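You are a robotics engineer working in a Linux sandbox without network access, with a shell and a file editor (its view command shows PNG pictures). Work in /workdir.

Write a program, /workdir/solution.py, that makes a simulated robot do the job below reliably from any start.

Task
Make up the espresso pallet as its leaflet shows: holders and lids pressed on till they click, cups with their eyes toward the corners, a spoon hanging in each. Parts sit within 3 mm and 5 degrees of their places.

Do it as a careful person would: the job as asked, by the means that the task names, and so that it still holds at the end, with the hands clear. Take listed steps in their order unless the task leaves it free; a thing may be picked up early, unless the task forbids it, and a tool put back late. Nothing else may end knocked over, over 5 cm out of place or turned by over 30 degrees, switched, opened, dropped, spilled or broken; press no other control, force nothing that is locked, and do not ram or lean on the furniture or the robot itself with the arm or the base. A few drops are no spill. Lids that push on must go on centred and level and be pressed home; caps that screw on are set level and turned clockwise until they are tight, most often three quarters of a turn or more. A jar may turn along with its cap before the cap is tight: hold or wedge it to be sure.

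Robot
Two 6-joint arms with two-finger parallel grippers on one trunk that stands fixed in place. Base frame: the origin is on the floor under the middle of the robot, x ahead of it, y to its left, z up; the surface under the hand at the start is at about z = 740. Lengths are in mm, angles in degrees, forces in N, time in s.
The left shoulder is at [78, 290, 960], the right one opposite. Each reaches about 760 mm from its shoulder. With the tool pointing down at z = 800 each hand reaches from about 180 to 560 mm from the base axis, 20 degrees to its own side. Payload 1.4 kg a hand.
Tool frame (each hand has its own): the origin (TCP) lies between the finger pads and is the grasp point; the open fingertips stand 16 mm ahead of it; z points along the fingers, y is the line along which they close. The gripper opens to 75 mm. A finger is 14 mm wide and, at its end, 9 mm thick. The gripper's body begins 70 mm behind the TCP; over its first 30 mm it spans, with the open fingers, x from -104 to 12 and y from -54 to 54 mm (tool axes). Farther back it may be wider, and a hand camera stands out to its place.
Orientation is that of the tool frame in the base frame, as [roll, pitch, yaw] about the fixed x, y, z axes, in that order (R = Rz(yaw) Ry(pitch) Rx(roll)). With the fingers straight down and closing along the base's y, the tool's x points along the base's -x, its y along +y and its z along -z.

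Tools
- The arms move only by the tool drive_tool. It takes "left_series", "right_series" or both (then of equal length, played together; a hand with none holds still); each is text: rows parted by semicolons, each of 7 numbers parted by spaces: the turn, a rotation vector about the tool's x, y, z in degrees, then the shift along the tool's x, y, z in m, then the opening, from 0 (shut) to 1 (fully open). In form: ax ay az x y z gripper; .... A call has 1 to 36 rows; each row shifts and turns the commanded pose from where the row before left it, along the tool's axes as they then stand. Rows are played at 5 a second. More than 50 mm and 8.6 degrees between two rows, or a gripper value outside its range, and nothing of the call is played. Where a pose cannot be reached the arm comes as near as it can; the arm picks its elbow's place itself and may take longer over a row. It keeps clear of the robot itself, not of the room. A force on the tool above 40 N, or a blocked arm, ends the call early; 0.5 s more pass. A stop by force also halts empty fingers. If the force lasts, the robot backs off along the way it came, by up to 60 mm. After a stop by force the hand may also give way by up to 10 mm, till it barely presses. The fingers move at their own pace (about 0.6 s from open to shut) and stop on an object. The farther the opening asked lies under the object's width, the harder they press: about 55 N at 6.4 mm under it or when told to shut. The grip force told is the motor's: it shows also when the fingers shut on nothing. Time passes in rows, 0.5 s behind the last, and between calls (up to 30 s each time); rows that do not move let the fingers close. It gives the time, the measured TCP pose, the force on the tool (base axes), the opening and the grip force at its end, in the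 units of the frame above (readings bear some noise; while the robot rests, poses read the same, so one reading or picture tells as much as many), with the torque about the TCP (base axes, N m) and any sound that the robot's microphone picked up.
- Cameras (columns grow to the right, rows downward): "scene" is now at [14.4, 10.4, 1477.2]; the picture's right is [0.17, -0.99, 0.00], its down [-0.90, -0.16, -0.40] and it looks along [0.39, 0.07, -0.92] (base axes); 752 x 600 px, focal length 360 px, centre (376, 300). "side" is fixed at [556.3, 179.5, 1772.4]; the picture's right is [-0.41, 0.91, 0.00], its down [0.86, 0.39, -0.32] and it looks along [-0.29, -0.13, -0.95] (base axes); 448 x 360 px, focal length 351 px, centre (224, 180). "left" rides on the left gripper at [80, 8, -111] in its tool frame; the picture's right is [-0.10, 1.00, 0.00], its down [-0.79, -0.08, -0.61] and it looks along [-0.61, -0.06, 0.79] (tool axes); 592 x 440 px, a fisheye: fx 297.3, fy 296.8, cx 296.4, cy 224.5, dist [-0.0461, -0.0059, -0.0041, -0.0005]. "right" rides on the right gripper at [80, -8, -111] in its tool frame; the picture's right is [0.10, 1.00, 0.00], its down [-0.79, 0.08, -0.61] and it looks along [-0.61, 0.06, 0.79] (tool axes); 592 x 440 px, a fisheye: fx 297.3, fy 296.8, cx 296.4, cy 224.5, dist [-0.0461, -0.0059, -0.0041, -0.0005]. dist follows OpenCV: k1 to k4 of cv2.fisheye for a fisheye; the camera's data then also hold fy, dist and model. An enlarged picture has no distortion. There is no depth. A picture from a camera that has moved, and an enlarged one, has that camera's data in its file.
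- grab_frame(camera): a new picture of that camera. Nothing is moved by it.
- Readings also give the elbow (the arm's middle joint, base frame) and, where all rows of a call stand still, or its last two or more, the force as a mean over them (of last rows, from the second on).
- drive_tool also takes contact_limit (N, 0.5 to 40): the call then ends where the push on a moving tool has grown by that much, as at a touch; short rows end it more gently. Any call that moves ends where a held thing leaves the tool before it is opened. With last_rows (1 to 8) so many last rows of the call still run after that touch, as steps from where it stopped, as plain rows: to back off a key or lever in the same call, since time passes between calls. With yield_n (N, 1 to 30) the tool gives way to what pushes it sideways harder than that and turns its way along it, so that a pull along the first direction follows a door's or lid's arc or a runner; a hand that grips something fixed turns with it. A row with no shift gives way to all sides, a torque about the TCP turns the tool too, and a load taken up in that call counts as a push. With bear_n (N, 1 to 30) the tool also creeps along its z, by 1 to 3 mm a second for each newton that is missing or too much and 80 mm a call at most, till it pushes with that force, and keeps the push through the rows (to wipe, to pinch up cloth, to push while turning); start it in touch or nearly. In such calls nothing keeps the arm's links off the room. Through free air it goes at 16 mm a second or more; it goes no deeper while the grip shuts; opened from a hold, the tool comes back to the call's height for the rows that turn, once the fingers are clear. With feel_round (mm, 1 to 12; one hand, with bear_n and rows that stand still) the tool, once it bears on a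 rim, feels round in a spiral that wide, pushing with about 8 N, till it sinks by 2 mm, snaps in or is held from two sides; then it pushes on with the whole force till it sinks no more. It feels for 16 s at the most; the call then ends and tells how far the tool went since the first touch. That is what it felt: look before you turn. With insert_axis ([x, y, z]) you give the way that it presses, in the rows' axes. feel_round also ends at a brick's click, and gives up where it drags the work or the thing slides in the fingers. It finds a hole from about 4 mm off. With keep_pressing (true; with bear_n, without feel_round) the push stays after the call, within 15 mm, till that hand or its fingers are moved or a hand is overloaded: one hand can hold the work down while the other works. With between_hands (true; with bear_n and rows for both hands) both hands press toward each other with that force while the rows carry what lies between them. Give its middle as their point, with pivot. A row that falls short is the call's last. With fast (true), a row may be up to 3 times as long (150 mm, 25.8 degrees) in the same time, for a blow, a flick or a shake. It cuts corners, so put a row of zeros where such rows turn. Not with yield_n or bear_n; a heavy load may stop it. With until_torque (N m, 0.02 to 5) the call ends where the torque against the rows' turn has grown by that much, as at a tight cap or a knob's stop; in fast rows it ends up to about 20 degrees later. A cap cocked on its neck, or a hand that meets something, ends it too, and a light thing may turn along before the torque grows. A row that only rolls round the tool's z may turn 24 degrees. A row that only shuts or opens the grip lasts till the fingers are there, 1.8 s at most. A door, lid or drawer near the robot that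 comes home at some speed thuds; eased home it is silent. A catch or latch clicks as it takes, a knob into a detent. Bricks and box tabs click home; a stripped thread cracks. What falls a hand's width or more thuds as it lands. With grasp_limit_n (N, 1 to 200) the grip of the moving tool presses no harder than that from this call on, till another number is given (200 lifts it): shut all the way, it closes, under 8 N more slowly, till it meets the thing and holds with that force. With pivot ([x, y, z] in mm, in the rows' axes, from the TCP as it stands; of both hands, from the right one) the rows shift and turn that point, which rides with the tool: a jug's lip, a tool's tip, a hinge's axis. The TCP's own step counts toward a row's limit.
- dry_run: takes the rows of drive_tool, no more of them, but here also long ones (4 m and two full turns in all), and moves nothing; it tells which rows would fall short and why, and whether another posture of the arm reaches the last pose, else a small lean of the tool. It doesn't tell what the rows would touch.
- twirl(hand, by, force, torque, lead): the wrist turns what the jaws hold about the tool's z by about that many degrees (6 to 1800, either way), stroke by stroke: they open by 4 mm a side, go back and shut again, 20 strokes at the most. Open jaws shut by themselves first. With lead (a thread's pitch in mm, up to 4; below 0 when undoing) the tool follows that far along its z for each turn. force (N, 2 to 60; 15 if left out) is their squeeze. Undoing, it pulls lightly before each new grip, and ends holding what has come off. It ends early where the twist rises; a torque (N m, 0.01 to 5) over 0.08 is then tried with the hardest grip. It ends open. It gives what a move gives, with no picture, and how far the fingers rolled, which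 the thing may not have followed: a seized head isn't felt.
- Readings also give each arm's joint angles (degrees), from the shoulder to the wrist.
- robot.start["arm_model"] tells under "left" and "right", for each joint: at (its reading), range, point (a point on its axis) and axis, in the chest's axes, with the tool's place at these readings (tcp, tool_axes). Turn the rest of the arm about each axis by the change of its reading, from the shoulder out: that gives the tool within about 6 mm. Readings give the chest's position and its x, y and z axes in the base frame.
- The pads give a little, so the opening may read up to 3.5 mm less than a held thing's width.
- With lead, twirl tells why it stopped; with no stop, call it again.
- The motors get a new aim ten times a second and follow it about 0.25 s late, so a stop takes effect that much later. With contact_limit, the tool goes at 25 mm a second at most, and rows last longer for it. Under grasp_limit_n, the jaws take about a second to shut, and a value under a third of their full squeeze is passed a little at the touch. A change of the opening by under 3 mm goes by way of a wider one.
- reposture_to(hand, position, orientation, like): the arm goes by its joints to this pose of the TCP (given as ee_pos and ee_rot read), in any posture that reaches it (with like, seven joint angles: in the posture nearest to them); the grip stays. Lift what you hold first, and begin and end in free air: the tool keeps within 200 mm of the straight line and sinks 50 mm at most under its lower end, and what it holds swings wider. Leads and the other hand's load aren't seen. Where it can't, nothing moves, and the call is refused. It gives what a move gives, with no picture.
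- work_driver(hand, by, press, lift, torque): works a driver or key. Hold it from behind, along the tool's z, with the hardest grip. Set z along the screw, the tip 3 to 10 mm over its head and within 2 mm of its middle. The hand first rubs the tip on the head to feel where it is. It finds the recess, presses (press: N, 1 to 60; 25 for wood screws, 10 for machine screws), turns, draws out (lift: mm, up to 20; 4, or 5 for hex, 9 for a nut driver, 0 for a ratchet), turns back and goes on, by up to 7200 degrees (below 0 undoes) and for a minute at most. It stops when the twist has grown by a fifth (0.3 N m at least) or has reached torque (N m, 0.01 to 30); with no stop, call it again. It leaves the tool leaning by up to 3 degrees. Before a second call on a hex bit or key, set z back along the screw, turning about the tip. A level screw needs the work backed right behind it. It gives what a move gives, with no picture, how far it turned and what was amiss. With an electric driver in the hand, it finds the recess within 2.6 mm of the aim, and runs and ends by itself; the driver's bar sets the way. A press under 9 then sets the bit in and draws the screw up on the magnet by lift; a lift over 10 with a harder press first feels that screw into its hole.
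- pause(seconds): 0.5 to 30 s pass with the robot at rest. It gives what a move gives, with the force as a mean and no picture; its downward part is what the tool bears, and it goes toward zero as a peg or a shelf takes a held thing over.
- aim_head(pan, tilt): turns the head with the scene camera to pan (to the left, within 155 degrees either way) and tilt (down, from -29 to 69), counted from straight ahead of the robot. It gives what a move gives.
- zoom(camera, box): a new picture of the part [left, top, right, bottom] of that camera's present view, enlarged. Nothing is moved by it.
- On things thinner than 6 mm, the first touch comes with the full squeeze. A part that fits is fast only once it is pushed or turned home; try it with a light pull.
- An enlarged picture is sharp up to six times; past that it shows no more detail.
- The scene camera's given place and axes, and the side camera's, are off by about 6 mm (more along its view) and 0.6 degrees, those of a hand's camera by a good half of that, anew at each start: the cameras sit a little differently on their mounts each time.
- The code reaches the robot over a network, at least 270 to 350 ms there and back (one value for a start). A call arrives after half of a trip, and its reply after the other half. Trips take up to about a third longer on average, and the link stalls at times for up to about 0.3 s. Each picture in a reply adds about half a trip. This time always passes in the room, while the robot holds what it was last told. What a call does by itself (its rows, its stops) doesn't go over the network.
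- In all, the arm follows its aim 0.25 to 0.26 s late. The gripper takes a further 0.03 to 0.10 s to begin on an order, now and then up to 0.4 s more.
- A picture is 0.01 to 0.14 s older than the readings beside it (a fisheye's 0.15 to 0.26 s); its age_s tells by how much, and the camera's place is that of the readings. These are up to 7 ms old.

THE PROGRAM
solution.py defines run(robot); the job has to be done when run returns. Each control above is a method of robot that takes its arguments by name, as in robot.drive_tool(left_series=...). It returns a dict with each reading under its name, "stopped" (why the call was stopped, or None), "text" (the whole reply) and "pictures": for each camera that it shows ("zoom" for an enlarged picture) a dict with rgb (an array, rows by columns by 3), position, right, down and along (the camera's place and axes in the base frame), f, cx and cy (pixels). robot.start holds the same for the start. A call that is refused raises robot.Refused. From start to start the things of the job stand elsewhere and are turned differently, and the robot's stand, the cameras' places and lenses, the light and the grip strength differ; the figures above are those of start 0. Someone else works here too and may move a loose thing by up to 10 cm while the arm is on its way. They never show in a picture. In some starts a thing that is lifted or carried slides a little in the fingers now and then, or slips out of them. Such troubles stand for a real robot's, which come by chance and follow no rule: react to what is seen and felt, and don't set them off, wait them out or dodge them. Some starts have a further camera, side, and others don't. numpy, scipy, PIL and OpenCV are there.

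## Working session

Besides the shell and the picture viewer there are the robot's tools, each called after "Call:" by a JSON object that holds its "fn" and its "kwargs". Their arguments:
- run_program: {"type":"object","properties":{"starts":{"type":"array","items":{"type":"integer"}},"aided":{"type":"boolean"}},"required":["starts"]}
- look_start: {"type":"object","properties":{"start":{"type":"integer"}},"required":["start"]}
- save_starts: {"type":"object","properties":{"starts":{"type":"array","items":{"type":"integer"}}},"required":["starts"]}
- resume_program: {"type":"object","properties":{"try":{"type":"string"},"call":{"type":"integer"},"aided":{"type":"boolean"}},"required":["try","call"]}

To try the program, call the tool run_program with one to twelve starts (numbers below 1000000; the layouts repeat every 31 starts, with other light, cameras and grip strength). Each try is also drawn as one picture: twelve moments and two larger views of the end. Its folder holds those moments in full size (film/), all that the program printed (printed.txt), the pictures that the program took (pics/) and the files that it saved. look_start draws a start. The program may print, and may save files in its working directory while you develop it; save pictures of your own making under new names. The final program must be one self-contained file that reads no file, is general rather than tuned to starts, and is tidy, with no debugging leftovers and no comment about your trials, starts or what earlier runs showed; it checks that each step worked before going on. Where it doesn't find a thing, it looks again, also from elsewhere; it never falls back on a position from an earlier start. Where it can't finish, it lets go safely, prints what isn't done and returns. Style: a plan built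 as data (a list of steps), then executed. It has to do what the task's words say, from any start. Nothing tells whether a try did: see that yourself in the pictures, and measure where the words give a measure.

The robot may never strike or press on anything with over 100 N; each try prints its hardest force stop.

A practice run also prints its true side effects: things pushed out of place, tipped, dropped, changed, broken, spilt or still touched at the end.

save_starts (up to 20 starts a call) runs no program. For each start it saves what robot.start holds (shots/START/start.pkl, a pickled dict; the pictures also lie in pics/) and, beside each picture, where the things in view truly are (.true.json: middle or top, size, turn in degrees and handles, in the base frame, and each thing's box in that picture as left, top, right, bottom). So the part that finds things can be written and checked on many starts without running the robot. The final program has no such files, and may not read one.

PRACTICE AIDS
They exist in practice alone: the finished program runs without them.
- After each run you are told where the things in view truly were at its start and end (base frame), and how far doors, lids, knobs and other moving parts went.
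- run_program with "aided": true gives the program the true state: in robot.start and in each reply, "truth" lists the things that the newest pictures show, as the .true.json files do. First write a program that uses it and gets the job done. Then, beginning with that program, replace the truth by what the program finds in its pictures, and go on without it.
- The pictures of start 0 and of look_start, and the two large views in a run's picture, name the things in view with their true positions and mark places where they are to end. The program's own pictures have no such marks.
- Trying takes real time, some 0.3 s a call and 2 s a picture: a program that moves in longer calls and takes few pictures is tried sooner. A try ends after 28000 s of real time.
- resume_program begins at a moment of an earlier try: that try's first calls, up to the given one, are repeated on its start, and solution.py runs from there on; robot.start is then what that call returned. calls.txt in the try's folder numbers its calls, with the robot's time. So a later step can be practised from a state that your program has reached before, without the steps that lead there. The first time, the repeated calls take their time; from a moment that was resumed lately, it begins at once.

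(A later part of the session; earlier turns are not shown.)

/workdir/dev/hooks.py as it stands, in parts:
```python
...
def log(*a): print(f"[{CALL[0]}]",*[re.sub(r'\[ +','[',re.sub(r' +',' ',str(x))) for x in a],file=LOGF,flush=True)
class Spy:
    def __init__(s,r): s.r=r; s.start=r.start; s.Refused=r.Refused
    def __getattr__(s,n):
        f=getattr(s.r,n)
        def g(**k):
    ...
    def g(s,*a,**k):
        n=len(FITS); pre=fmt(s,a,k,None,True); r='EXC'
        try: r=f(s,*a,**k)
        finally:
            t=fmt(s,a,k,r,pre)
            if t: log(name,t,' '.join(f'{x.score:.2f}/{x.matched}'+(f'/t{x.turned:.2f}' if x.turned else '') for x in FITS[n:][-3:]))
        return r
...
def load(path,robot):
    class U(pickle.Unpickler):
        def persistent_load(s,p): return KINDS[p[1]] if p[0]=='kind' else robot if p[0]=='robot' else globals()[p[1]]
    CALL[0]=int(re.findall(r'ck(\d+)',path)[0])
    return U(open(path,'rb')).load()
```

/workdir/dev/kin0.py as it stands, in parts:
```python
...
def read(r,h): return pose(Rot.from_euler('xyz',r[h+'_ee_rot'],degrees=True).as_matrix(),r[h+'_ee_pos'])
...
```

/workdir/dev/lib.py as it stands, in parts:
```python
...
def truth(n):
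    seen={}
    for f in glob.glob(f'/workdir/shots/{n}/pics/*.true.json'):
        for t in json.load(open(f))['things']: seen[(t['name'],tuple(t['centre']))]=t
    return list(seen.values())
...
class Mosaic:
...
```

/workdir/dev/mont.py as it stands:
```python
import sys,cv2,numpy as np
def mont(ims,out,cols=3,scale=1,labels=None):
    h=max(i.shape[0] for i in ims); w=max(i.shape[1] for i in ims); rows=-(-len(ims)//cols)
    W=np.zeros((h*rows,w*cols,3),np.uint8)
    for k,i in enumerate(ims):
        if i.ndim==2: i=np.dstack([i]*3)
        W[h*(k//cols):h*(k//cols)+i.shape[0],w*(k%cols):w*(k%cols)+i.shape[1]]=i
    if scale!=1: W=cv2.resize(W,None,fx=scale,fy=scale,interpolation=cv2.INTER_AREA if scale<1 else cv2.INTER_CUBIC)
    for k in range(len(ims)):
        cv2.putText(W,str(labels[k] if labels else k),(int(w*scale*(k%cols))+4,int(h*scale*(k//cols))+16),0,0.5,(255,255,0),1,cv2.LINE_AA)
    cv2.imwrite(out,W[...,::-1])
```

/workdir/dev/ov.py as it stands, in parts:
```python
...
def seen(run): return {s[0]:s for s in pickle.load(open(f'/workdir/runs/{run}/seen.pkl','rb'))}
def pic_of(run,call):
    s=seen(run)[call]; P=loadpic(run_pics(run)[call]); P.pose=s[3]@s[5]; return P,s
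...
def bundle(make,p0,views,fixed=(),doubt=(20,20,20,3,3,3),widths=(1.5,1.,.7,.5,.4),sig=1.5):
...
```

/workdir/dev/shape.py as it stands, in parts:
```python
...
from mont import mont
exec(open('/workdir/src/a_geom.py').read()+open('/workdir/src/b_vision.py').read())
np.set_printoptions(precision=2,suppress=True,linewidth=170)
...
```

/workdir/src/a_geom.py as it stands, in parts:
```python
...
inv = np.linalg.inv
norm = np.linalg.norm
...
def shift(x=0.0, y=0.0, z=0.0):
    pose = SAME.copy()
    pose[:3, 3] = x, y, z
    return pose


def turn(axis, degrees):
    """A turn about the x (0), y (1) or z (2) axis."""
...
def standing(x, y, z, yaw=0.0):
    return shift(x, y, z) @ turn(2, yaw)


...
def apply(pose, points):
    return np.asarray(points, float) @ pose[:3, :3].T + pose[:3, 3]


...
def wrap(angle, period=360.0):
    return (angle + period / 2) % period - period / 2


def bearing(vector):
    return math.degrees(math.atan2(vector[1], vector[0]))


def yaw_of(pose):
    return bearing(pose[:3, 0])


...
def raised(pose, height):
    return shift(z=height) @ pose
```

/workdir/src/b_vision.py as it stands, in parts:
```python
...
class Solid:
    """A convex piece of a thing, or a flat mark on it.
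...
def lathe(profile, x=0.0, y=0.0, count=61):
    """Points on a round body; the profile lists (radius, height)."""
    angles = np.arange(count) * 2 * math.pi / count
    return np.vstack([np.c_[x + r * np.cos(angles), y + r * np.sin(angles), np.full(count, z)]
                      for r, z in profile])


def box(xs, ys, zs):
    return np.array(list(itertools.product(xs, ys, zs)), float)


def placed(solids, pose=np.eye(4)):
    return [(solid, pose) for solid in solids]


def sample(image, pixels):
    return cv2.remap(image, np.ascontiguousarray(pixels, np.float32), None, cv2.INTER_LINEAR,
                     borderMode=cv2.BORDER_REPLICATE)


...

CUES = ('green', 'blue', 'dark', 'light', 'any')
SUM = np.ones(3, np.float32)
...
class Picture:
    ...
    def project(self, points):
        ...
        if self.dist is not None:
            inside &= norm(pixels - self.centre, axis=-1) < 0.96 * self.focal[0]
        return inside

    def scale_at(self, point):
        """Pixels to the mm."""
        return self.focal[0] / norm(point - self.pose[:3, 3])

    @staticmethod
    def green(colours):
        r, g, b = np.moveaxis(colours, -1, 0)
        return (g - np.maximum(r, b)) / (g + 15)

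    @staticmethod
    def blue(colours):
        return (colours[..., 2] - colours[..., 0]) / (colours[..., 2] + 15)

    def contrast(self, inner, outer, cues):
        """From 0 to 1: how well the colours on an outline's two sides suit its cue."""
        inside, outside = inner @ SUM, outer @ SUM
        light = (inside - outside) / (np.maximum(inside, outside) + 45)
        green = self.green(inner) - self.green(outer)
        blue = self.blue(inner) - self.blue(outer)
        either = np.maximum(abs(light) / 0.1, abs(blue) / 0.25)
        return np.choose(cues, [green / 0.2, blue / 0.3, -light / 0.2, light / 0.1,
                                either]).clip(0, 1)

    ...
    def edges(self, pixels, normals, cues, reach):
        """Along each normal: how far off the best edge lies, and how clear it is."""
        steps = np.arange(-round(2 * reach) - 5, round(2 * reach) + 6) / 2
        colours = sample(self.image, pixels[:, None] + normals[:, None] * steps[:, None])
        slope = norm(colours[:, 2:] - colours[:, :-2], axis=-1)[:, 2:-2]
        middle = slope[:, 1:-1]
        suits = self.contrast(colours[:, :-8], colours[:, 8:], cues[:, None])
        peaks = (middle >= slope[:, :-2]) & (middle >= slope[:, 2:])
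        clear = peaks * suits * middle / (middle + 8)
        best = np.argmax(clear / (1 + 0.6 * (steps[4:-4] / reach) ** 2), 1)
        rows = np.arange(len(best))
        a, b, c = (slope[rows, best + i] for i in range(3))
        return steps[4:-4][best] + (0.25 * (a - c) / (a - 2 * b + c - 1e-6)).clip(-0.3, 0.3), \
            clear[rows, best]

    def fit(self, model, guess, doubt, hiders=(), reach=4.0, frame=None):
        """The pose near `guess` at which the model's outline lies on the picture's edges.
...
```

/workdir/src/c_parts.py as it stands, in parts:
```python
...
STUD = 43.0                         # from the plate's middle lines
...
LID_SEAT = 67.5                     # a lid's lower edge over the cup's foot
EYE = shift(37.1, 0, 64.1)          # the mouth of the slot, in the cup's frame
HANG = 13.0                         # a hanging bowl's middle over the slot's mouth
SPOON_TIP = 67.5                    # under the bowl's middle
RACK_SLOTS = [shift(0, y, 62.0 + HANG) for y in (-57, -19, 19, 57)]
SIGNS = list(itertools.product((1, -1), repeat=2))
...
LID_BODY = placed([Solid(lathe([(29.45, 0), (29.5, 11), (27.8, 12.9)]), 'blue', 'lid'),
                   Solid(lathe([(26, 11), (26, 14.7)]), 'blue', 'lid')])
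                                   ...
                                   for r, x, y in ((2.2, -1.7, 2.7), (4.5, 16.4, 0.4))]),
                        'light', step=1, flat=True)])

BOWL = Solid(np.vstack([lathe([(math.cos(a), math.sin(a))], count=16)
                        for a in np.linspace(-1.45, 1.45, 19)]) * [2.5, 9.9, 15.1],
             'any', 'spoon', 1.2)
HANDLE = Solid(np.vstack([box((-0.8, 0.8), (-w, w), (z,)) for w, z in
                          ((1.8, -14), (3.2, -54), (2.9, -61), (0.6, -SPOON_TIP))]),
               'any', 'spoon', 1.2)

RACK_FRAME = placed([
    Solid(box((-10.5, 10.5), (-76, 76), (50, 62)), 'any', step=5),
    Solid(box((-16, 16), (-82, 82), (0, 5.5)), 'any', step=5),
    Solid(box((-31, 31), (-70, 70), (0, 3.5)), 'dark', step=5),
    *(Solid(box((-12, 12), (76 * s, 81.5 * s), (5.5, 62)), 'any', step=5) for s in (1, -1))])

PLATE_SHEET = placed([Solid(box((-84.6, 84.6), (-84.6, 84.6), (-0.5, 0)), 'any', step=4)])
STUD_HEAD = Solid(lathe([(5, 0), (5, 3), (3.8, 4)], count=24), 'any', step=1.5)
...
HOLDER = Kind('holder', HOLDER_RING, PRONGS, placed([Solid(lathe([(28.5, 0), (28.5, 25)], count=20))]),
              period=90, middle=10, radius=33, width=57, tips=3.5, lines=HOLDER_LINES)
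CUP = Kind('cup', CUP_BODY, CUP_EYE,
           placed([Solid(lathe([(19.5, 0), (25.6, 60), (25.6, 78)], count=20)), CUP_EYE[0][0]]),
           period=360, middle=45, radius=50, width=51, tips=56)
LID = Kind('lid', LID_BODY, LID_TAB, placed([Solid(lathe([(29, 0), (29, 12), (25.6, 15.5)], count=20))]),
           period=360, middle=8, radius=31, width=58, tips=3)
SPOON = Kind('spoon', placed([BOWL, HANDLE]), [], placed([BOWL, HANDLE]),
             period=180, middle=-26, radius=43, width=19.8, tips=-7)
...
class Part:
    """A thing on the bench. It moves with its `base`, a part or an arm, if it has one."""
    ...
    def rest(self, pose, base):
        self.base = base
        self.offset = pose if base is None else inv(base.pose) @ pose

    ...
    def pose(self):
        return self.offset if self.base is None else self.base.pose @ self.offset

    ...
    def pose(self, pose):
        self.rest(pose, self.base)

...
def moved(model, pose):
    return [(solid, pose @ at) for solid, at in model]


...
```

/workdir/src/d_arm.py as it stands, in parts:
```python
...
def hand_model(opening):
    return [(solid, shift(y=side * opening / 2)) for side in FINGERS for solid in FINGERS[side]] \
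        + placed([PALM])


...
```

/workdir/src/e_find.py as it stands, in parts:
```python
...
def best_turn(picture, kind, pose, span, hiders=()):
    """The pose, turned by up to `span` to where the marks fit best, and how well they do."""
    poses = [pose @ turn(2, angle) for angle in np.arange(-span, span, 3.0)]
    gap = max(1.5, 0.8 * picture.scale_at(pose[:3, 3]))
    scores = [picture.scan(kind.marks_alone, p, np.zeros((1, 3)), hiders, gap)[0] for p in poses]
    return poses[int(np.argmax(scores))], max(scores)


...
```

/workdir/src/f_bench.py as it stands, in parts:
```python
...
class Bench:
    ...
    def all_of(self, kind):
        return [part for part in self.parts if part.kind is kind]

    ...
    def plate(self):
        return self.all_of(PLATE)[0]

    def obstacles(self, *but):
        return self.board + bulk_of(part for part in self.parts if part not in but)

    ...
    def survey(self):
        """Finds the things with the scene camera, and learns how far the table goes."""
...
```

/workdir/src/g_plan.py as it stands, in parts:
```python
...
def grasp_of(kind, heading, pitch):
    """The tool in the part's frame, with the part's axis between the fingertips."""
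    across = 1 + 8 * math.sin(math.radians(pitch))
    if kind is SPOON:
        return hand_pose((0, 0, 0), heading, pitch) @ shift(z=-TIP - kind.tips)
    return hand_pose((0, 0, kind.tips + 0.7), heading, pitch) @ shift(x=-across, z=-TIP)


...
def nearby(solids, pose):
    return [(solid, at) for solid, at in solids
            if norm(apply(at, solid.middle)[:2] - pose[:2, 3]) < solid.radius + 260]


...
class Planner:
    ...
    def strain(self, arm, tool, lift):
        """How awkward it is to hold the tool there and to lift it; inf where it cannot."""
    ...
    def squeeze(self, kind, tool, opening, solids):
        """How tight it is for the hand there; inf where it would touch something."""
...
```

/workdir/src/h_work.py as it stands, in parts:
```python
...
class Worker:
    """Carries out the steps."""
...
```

View /tmp/m.png

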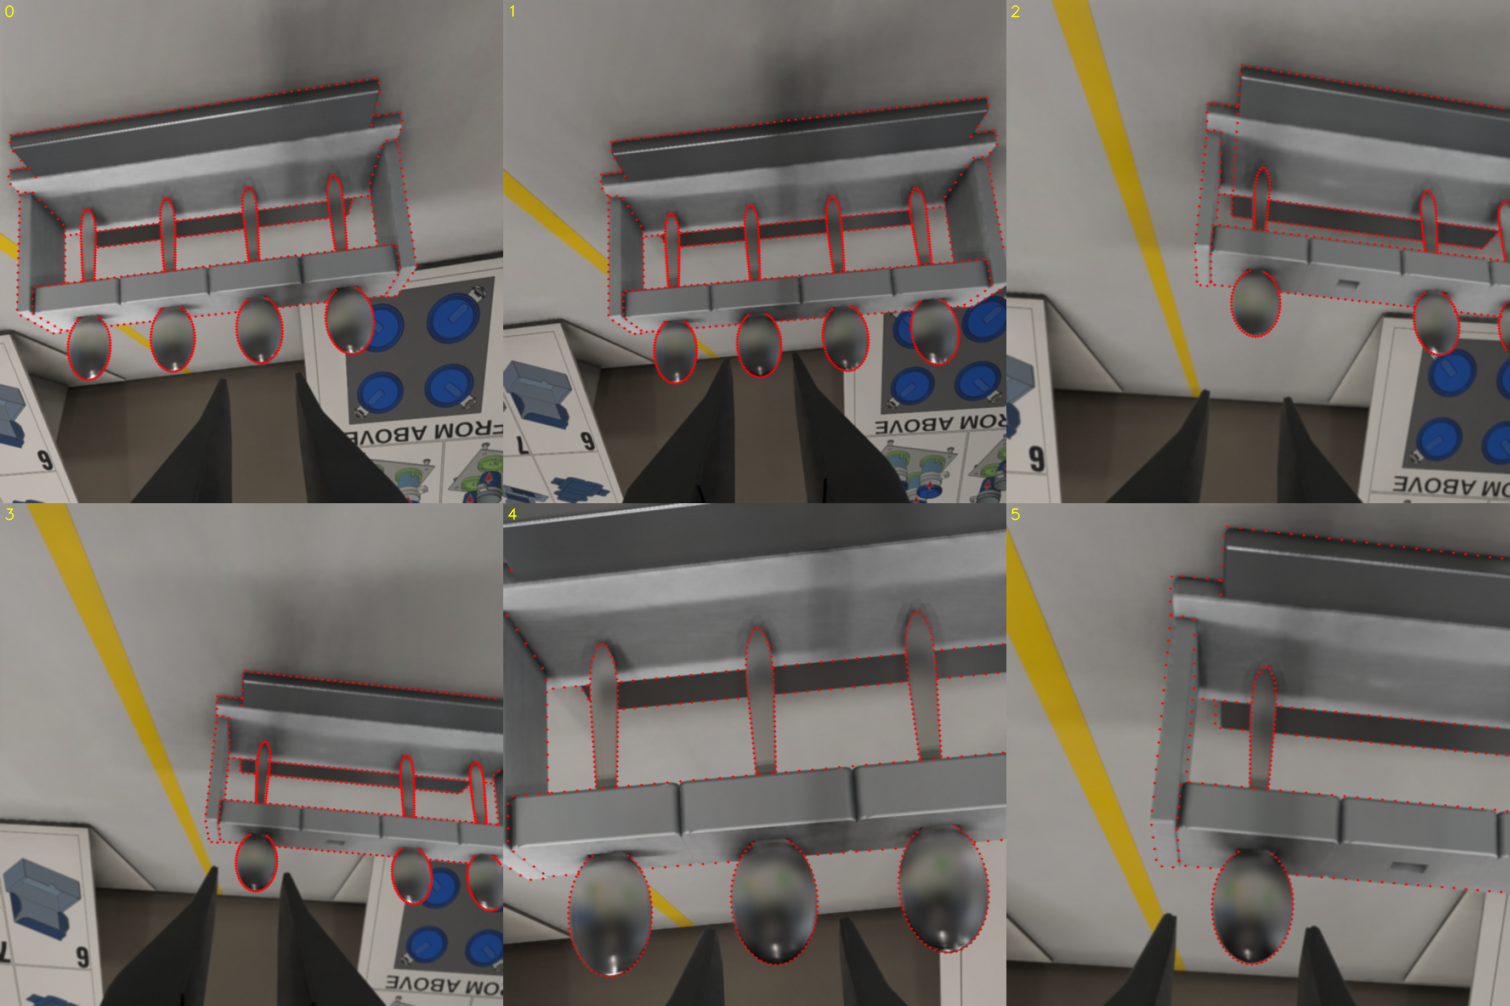

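```bash
cd /workdir && python3 - <<'E'
s=open('src/c_parts.py').read()
s=s.replace("HANG = 13.0  ","HANG = 13.3  ").replace("SPOON_TIP = 67.5","SPOON_TIP = 66.9").replace("* [2.5, 9.9, 15.1]","* [2.5, 9.8, 15.1]")
s=s.replace("((1.8, -14), (3.2, -54), (2.9, -61), (0.6, -SPOON_TIP))]),","((1.7, -14), (3.1, -50), (3.2, -57), (2.75, -62.4), (0.9, -SPOON_TIP))]),")
a=s.index('RACK_FRAME = placed'); b=s.index('PLATE_SHEET =')
s=s[:a]+'''RACK_FRAME = placed([
    Solid(box((-10.3, 10.3), (-76, 76), (50.2, 62)), 'any', step=5),
    Solid(box((-17.9, 17.9), (-81.9, 81.9), (0, 5.5)), 'any', step=5),
    Solid(box((-31.6, 31.6), (-69.8, 69.8), (-0.5, 4.2)), 'dark', step=5),
    *(Solid(box((-11.6, 11.6), (76.2 * s, 81.9 * s), (5.5, 62)), 'any', step=5) for s in (1, -1))])

'''+s[b:]
open('src/c_parts.py','w').write(s)
E
cat > dev/t_sp.py <<'E'
exec(open('/workdir/dev/lib.py').read())
def world(n):
    F=Mosaic(n); W=Worker(F); B=W.bench; L=pickle.load(open(f'/workdir/mosaic/{n}.pkl','rb'))
    t=[t for t in truth(n) if 'plate' in t['name']][0]['centre']; d=shift(*(np.array(t[:2])-L[0][1][:2,3]))
    B.search=lambda kind,v: B.parts.extend(Part(kind,d@p) for nm,p in L if nm==kind.name); B.survey()
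    C=sorted([standing(i*STUD,j*STUD,0,bearing([i,j])) for i,j in SIGNS],key=lambda c:(B.plate.pose@c)[0,3])
    for k,c in enumerate(C):
        B.all_of(HOLDER)[k].rest(B.plate.pose@c@turn(2,45),B.plate); cu=B.all_of(CUP)[k]; cu.rest(B.plate.pose@c@shift(z=5),B.plate); B.all_of(LID)[k].rest(cu.pose@shift(z=LID_SEAT),cu)
    return W
PS=(-24,-16,-8,0,8,16,24,31,38,45,52,60)
if __name__=='__main__':
  for n in map(int,sys.argv[1:]):
    W=world(n); B=W.bench; Pn=W.planner; print('layout',n)
    def row(pose,solids,seat):
        out=[]
        for a in W.arms:
            for h in (0,90,180,270):
                t=''
                for p in PS:
                    tool=pose@grasp_of(SPOON,h,p); ch='.'
                    if Pn.strain(a,tool,82)<np.inf:
                        ch='x'
                        for i,dr in enumerate((0,9,16,22,30) if seat else (0,)):
                            if Pn.squeeze(SPOON,raised(tool,dr),(26 if h%180==0 else 11)+3*(not seat),solids)<np.inf: ch=str(i); break
                    t+=ch
                if t.strip('.x'): out.append(f'{a.name[0]}{round(wrap(yaw_of(pose)+h))}{"WF"[h%180>0]}{"fsns"[h//90] if seat else ""}:{t}')
        return ' '.join(out)
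    for s in B.all_of(SPOON)[::3]: print('  spoon',s.pose[:2,3].round(),row(s.pose,nearby(B.obstacles(s),s.pose),0))
    for c in B.all_of(CUP): g=c.pose@EYE@shift(z=HANG); print('  eye',g[:2,3].round(),row(g,nearby(B.obstacles(),g),1))
E
time python3 dev/t_sp.py 0 1 2 3 4 5 7 8 10 11
```

```text
layout 0
  spoon [ 468. -185.] l-11W:..........00 r-11W:...000000000 r79F:..0000000000 r-101F:0000........
  spoon [489. -73.] l-11W:.......000x0 l79F:0........... l-101F:.........000 r-11W:....000000x0 r79F:....000000xx
  eye [160. 113.] l-130Fs:.....344444. l-40Wn:43.......... l50Fs:43.......... r140Wf:.....344444x r-40Wn:43..........
  eye [172. -25.] l-130Wf:...33333444x l-40Fs:..22222222.. l50Wn:333......... r-40Fs:332222...... r50Wn:.333334444.. r140Fs:...223322222
  eye [298. 125.] l50Wf:0000000001.. l-130Wn:111000000... l-40Fs:.2222222223. r50Wf:.....000014x r140Fs:........222. r-40Fs:22..........
  eye [310. -13.] l-40Wf:...00000014x l50Fs:2222222..... l-130Fs:222222222222 r-40Wf:0000000001.. r50Fs:...222222222 r140Wn:1110000000..
layout 1
  spoon [ 525. -216.] r11W:....00000000 r101F:0000000..... r-79F:00000000....
  spoon [ 503. -104.] l11W:..........00 r11W:....00000000 r101F:....000000xx r-79F:00000.......
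  eye [341.  26.] l-141Wf:00000000.... l-51Fs:...222222222 l39Wn:111000000000 r-51Fs:222222...... r39Wn:....00000000 r129Fs:..2222222222
  eye [356. 163.] l-141Fs:22222....... l-51Wn:..1000000000 l39Fs:222222222222 r39Fs:.......22222
  eye [478.  11.] l-51Wf:......00014x l39Fs:........2222 l-141Fs:2........... r39Fs:......222222
  eye [493. 148.] l39Wf:....0000014x l-141Wn:11.......... l-51Fs:....22222222 r39Wf:.........14x
layout 2
  spoon [ 599. -143.] r1W:.......00000
  spoon [598. -29.] l1W:.........000 r1W:........0000
  eye [345.  42.] l-136Wf:000000000... l-46Fs:...222222222 l44Wn:11100000000. r-46Fs:222222...... r44Wn:....00000000 r134Fs:..22222222..
  eye [347. 180.] l-136Fs:22222....... l-46Wn:..1000000000 l44Fs:222222222222 r44Fs:.......22222
  eye [483.  40.] l-46Wf:.....000014x l44Fs:........2222 l-136Fs:22.......... r44Fs:......222222
  eye [485. 178.] l44Wf:....0000014x l-136Wn:111......... l-46Fs:....22222222 r44Wf:.........14x
layout 3
  spoon [ 527. -145.] l-4W:..........00 r-4W:.....0000000 r86F:.....0000000 r-94F:0000........
  spoon [536. -31.] l-4W:.......00000 l-94F:..........00 r-4W:......000000 r86F:.......000xx
  eye [246. 179.] l-135Fs:.222222..... l-45Wn:111000000... l45Fs:2222222222.. r135Wf:.......0014x r-45Wn:11.......... r45Fs:......2222xx
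  eye [246.  41.] l-135Wf:.0000000014. l-45Fs:..22222222xx l45Wn:11100000.... r-45Fs:2222222..... r45Wn:...0000002xx r135Fs:.22222222222
  eye [384. 179.] l45Wf:00000000014x l-135Wn:11100....... l-45Fs:..2222222222 r45Wf:.......0014x
  eye [384.  41.] l-45Wf:...00000014x l45Fs:22222222222. l-135Fs:2222222..... r45Fs:....22222222
layout 4
  spoon [ 621. -111.] r1W:........0000
  spoon [619.   3.] l1W:.........000 r1W:.........000
  eye [352. 233.] l-133Fs:2222........ l-43Wn:.11000000000 l47Fs:222222222222 r47Fs:........2222
  eye [356.  95.] l-133Wf:00000000.... l-43Fs:..2222222222 l47Wn:111000000000 r47Wn:.....0000000
  eye [490. 237.] l47Wf:...00000014x l-133Wn:1........... l-43Fs:....22222222
  eye [494.  99.] l-43Wf:.....000014x l47Fs:.....2222222 l-133Fs:222......... r47Fs:........2222
layout 5
  spoon [ 403. -309.] l-62W:...........0 r-62W:000000000000 r28F:.00000000000 r118W:0000........
  spoon [ 503. -255.] r-62W:..0000000xxx r28F:...0000000xx r118W:00000.......
  eye [344.  -4.] l-90Fs:...222222222 l0Wn:...000000000 r0Wn:...000000000 r90Fs:...222222222
  eye [441.  95.] l90Wf:0000........ l-90Wn:...000000000 l0Fs:....22222222 r90Wf:.......0014x r0Fs:.......22222
  eye [ 443. -101.] l-90Wf:........014x l0Fs:........2222 r-90Wf:0000........ r0Fs:....22222222 r90Wn:...000000001
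  eye [540.  -2.] l0Wf:........014x l-90Fs:.........222 r0Wf:.......0014x r90Fs:..........22
layout 7
  spoon [ 523. -138.] l-69F:.........0xx r21W:.....0000000
  spoon [483. -32.] l21W:.......00000 l-159W:00.......... l-69F:......000000 r21W:.....0000000 r111F:......0000xx r-69F:000.........
  eye [239.  55.] l-135Wf:..000000014. l-45Fs:..22222222xx l45Wn:11100000.... r-45Fs:222222...... r45Wn:...0000002xx r135Fs:..2222222222
  eye [240. 194.] l-135Fs:..2222...... l-45Wn:11100000.... l45Fs:2222222222.. r135Wf:........014x r-45Wn:11.......... r45Fs:......2222xx
  eye [378.  54.] l-45Wf:...00000014x l45Fs:222222222222 l-135Fs:22222222.... r45Fs:.....2222222
  eye [379. 193.] l45Wf:00000000014x l-135Wn:11100....... l-45Fs:..2222222222 r45Wf:........014x
layout 8
  spoon [ 497. -190.] l-6W:...........0 r-6W:....00000000 r84F:..0000000000 r-96F:000000......
  spoon [509. -77.] l-6W:........000x r-6W:.....000000x r84F:.....00000xx r-96F:00..........
  eye [333. 132.] l-134Fs:2222222..... l-44Wn:..1000000000 l46Fs:222222222222 r46Fs:......222222
  eye [335.  -6.] l-134Wf:0000000001.. l-44Fs:...222222222 l46Wn:11100000.... r-44Fs:222222222... r46Wn:...000000000 r136Fs:2222222222..
  eye [471. 134.] l46Wf:...00000014x l-134Wn:11100....... l-44Fs:....22222222 r46Wf:........014x
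  eye [473.  -4.] l-44Wf:......00014x r46Fs:.....2222222
layout 10
  spoon [ 623. -180.] r-7W:.......00000
  spoon [638. -67.] l-7W:...........0 r-7W:.........000
  eye [309.  -4.] l-143Wf:000000000... l-53Fs:...222222222 l37Wn:1110000000.. r-53Fs:2222222..... r37Wn:...00000001x r127Fs:222222222222
  eye [328. 133.] l-143Fs:222222...... l-53Wn:..1000000000 l37Fs:222222222222 r127Wf:.......0014x r-53Wn:11.......... r37Fs:......222222
  eye [446. -23.] l-53Wf:.....000014x r37Fs:.....2222222
  eye [465. 114.] l37Wf:....0000014x l-143Wn:1110........ l-53Fs:....22222222 r37Wf:.......0014x
layout 11
  spoon [ 595. -192.] r11W:......000000
  spoon [573. -80.] l11W:...........0 l-79F:...........0 r11W:......000000
  eye [349. 161.] l-132Fs:2222222..... l-42Wn:..1000000000 l48Fs:222222222222 r48Fs:......222222
  eye [355.  23.] l-132Wf:0000000001.. l-42Fs:...222222222 l48Wn:111000000... r-42Fs:22222222.... r48Wn:....00000000 r138Fs:22222222....
  eye [487. 167.] l48Wf:....0000014x l-132Wn:11100....... l-42Fs:....22222222 r48Wf:.........14x
  eye [493.  29.] l-42Wf:......00014x r48Fs:......222222
real	0m7.517s
user	0m6.633s
sys	0m1.065s
```

```bash
cd /workdir && cat > /tmp/tab.py <<'E'
exec(open('dev/ov.py').read())
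out=[]
for run,cs in (('013_start3',(268,277,281,316,361,395)),('013_start9',[c for c,s in seen('013_start9').items() if 'lid' in s[2]][:3])):
  for c in cs:
    P,s=pic_of(run,c); H=moved(hand_model(s[4]),s[3]); pose=P.fit(LID.body,s[7],(3,3,5,.5,.5,.01),H,3).pose
    t=np.arange(-30,30,.25); X=np.stack([*np.meshgrid(t,-t),np.full((240,240),15.8)],-1); im=sample(P.image,P.project(apply(pose,X)))
    m=norm(X[...,:2],axis=-1)<22; med=np.median(im[m],0); 
    a=(im/med.max()*170).clip(0,255); L=np.log(im+3); ch=[]
    for v in (L[...,0]-L[...,2],L[...,0],L[...,1]-L[...,2]):
        v=v-np.median(v[m]); ch.append(np.dstack([(128+v*400).clip(0,255)]*3))
    out.append(np.vstack([a]+ch[:2]).astype(np.uint8)); print(c,med,P.scale_at(pose[:3,3]).round(1))
cv2.imwrite('/tmp/m.png',cv2.resize(np.hstack(out),None,fx=.7,fy=.7,interpolation=cv2.INTER_AREA)[...,::-1])
E
python3 /tmp/tab.py
```

```text
268 [ 18.9   55.52 111.54] 5.2
277 [13.64 44.39 90.43] 6.3
281 [ 8.24 29.36 60.4 ] 6.2
316 [ 9.58 28.9  58.69] 6.3
361 [ 8.96 31.26 65.27] 6.3
395 [10.2  33.7  68.75] 6.3
271 [ 30.17  66.28 128.45] 5.1
277 [ 27.26  61.7  117.48] 6.6
283 [18.47 47.85 92.5 ] 6.2
```

View /tmp/m.png

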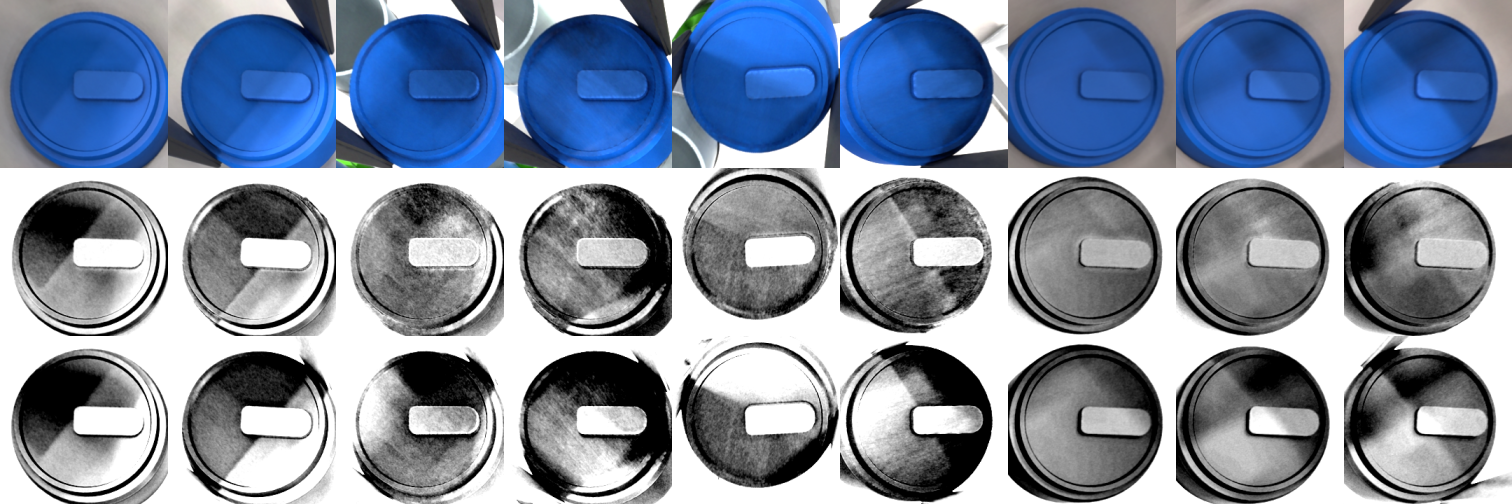

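```bash
cd /workdir && python3 - <<'E'
s=open('src/b_vision.py').read()
s=s.replace("CUES = ('green', 'blue', 'dark', 'light', 'any')","CUES = ('green', 'blue', 'dark', 'light', 'pale', 'any')")
s=s.replace('''        either = np.maximum(abs(light) / 0.1, abs(blue) / 0.25)
        return np.choose(cues, [green / 0.2, blue / 0.3, -light / 0.2, light / 0.1,
                                either]).clip(0, 1)''','''        pale = self.unshaded(inner)[..., 0] - self.unshaded(outer)[..., 0]
        either = np.maximum(abs(light) / 0.1, abs(blue) / 0.25)
        return np.choose(cues, [green / 0.2, blue / 0.3, -light / 0.2, light / 0.1, pale / 14,
                                either]).clip(0, 1)''')
s=s.replace('''    def contrast(self, inner''','''    @staticmethod
    def unshaded(colours):
        """The colours of a blue thing, as if it were evenly lit."""
        return colours * 400 / (colours[..., 2:] + 1)

    def contrast(self, inner''')
s=s.replace('''        slope = norm(colours[:, 2:] - colours[:, :-2], axis=-1)''','''        pale = cues == CUES.index('pale')
        colours[pale] = self.unshaded(colours[pale])
        slope = norm(colours[:, 2:] - colours[:, :-2], axis=-1)''')
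open('src/b_vision.py','w').write(s)
s=open('src/c_parts.py').read()
s=s.replace("'light', step=1, flat=True)])","'pale', step=0.8, flat=True)])")
open('src/c_parts.py','w').write(s)
E
cat > /tmp/tab2.py <<'E'
exec(open('dev/ov.py').read())
V=[]
for run in ('013_start3','013_start9'):
  for c,s in seen(run).items():
    if 'lid' not in s[2] or np.allclose(s[6],s[7]): continue
    P,s=pic_of(run,c); H=moved(hand_model(s[4]),s[3]); pose=P.fit(LID.body,s[7],(3,3,5,.5,.5,.01),H,3).pose
    r=[]
    for d in (-4,0,4):
        f=P.fit(LID.marks_alone,pose@turn(2,d),(.4,.4,.01,.01,.01,6),H,1.5); r.append(yaw_of(f.pose))
    sc=best_turn(P,LID,pose,15,H)[1]; P.hid=H; V.append((P,f.pose))
    tr=[t['yaw'] for t in s[9] if 'lid' in t['name'] and norm(np.array(t['centre'][:2])-pose[:2,3])<25]
    print(c,s[2],np.round(r,1),f'{f.score:.2f} sd{f.spread[5]:.1f} t{sc:.2f} z{pose[2,3]:.1f}','inhand %.1f'%yaw_of(inv(s[3])@f.pose) if 'load' in s[2] else '',tr,(inv(pose)@f.pose)[:2,3])
def mk(p):
    tab=np.vstack([lathe([(r,p['tz'])],x,y*sd,24) for sd in (1,-1) for r,x,y in ((p['c'],p['x0']+p['c'],p['w']-p['c']),(p['c2'],p['x1']-p['c2'],p['w']-p['c2']))])
    return LID_BODY+placed([Solid(tab,'pale','lid',.7,flat=True)])
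bundle(mk,dict(tz=15.8,x0=-3.9,x1=20.9,w=4.9,c=2.2,c2=4.5),V[::2],doubt=(5,5,5,.5,.5,3),widths=(1.,.7,.5))
E
python3 /tmp/tab2.py
```

```text
268 lid [-147.2 -147.1 -147. ] 1.00 sd0.8 t0.87 z744.1  [-147.0] [ 0.11 -0.04]
273 lid [-147.  -146.8 -146.6] 1.00 sd0.8 t0.90 z743.9  [-147.0] [ 0.07 -0.01]
277 load lid [-146.6 -146.5 -146.3] 1.00 sd0.9 t0.90 z773.7 inhand -43.0 [-147.0] [ 0.04 -0.02]
281 load lid [132.4 132.6 132.8] 1.00 sd0.9 t0.83 z873.0 inhand -43.2 [132.0] [ 0.02 -0.  ]
287 load lid [136.9 137.1 137.4] 1.00 sd0.9 t0.85 z855.7 inhand -43.3 [137.0] [-0.05  0.02]
299 lid [136.2 136.4 136.6] 1.00 sd0.8 t0.87 z842.3  [136.0] [ 0.01 -0.15]
301 lid [-102.1 -102.  -102. ] 1.00 sd0.8 t0.88 z744.0  [-102.0] [ 0.17 -0.11]
306 lid [-101.9 -101.8 -101.7] 1.00 sd0.8 t0.89 z743.9  [-102.0] [ 0.12 -0.03]
312 load lid [-101.3 -101.2 -101.1] 1.00 sd0.9 t0.89 z774.8 inhand -43.0 [-101.0] [ 0.07 -0.04]
316 load lid [-137.3 -137.1 -136.9] 1.00 sd0.9 t0.89 z868.4 inhand -43.2 [-138.0] [0.05 0.02]
322 load lid [-132.6 -132.4 -132.2] 1.00 sd0.9 t0.90 z857.0 inhand -43.4 [-133.0] [-0.01  0.04]
334 lid [-133.4 -133.3 -133.1] 0.93 sd0.9 t0.74 z843.3  [-134.0] [ 0.1  -0.13]
337 lid [170.2 170.4 170.5] 0.68 sd1.0 t0.66 z744.6  [] [0.14 0.08]
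342 lid [169.5 169.6 169.8] 1.00 sd0.9 t0.84 z744.5  [] [0.14 0.07]
349 load lid [168.9 169.  169.2] 1.00 sd0.9 t0.87 z776.7 inhand 72.8 [] [0.15 0.01]
354 load lid [48.8 49.  49.3] 1.00 sd1.0 t0.90 z873.7 inhand 72.9 [] [ 0.07 -0.08]
361 load lid [44.  44.2 44.4] 1.00 sd0.9 t0.90 z859.3 inhand 73.3 [] [ 0.06 -0.09]
373 lid [47.9 48.1 48.3] 1.00 sd0.9 t0.90 z843.2  [] [0.05 0.1 ]
380 lid [-78.3 -78.1 -78. ] 1.00 sd0.9 t0.89 z743.7  [-78.0] [-0.04 -0.05]
384 lid [-78.1 -78.  -77.8] 1.00 sd0.9 t0.89 z743.9  [-78.0] [ 0.01 -0.06]
391 load lid [-78.4 -78.2 -78.1] 1.00 sd0.9 t0.89 z775.7 inhand -163.5 [-79.0] [ 0.07 -0.05]
395 load lid [-41.2 -41.  -40.6] 1.00 sd1.0 t0.89 z874.3 inhand -163.5 [-41.0] [ 0.09 -0.03]
401 load lid [-36.8 -36.5 -36.3] 1.00 sd1.0 t0.89 z858.3 inhand -163.7 [-37.0] [ 0.08 -0.06]
413 lid [-40.1 -40.  -39.9] 0.99 sd0.9 t0.87 z843.9  [-40.0] [-0.04 -0.15]
271 lid [50.4 50.5 50.6] 0.99 sd0.9 t0.84 z742.2  [50.0] [-0.07 -0.08]
277 lid [50.2 50.3 50.4] 1.00 sd1.0 t0.84 z742.3  [50.0] [-0.01 -0.09]
283 load lid [50.2 50.4 50.6] 0.94 sd1.1 t0.82 z772.6 inhand -147.4 [50.0] [ 0.02 -0.08]
288 load lid [-143.6 -143.4 -142.9] 1.00 sd1.1 t0.89 z874.7 inhand -147.5 [-143.0] [ 0.05 -0.05]
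tz=15.93(0.02) x0=-3.95(0.03) x1=20.94(0.03) w=4.98(0.01) c=2.42(0.07) c2=4.59(0.07) med res 0.031
```

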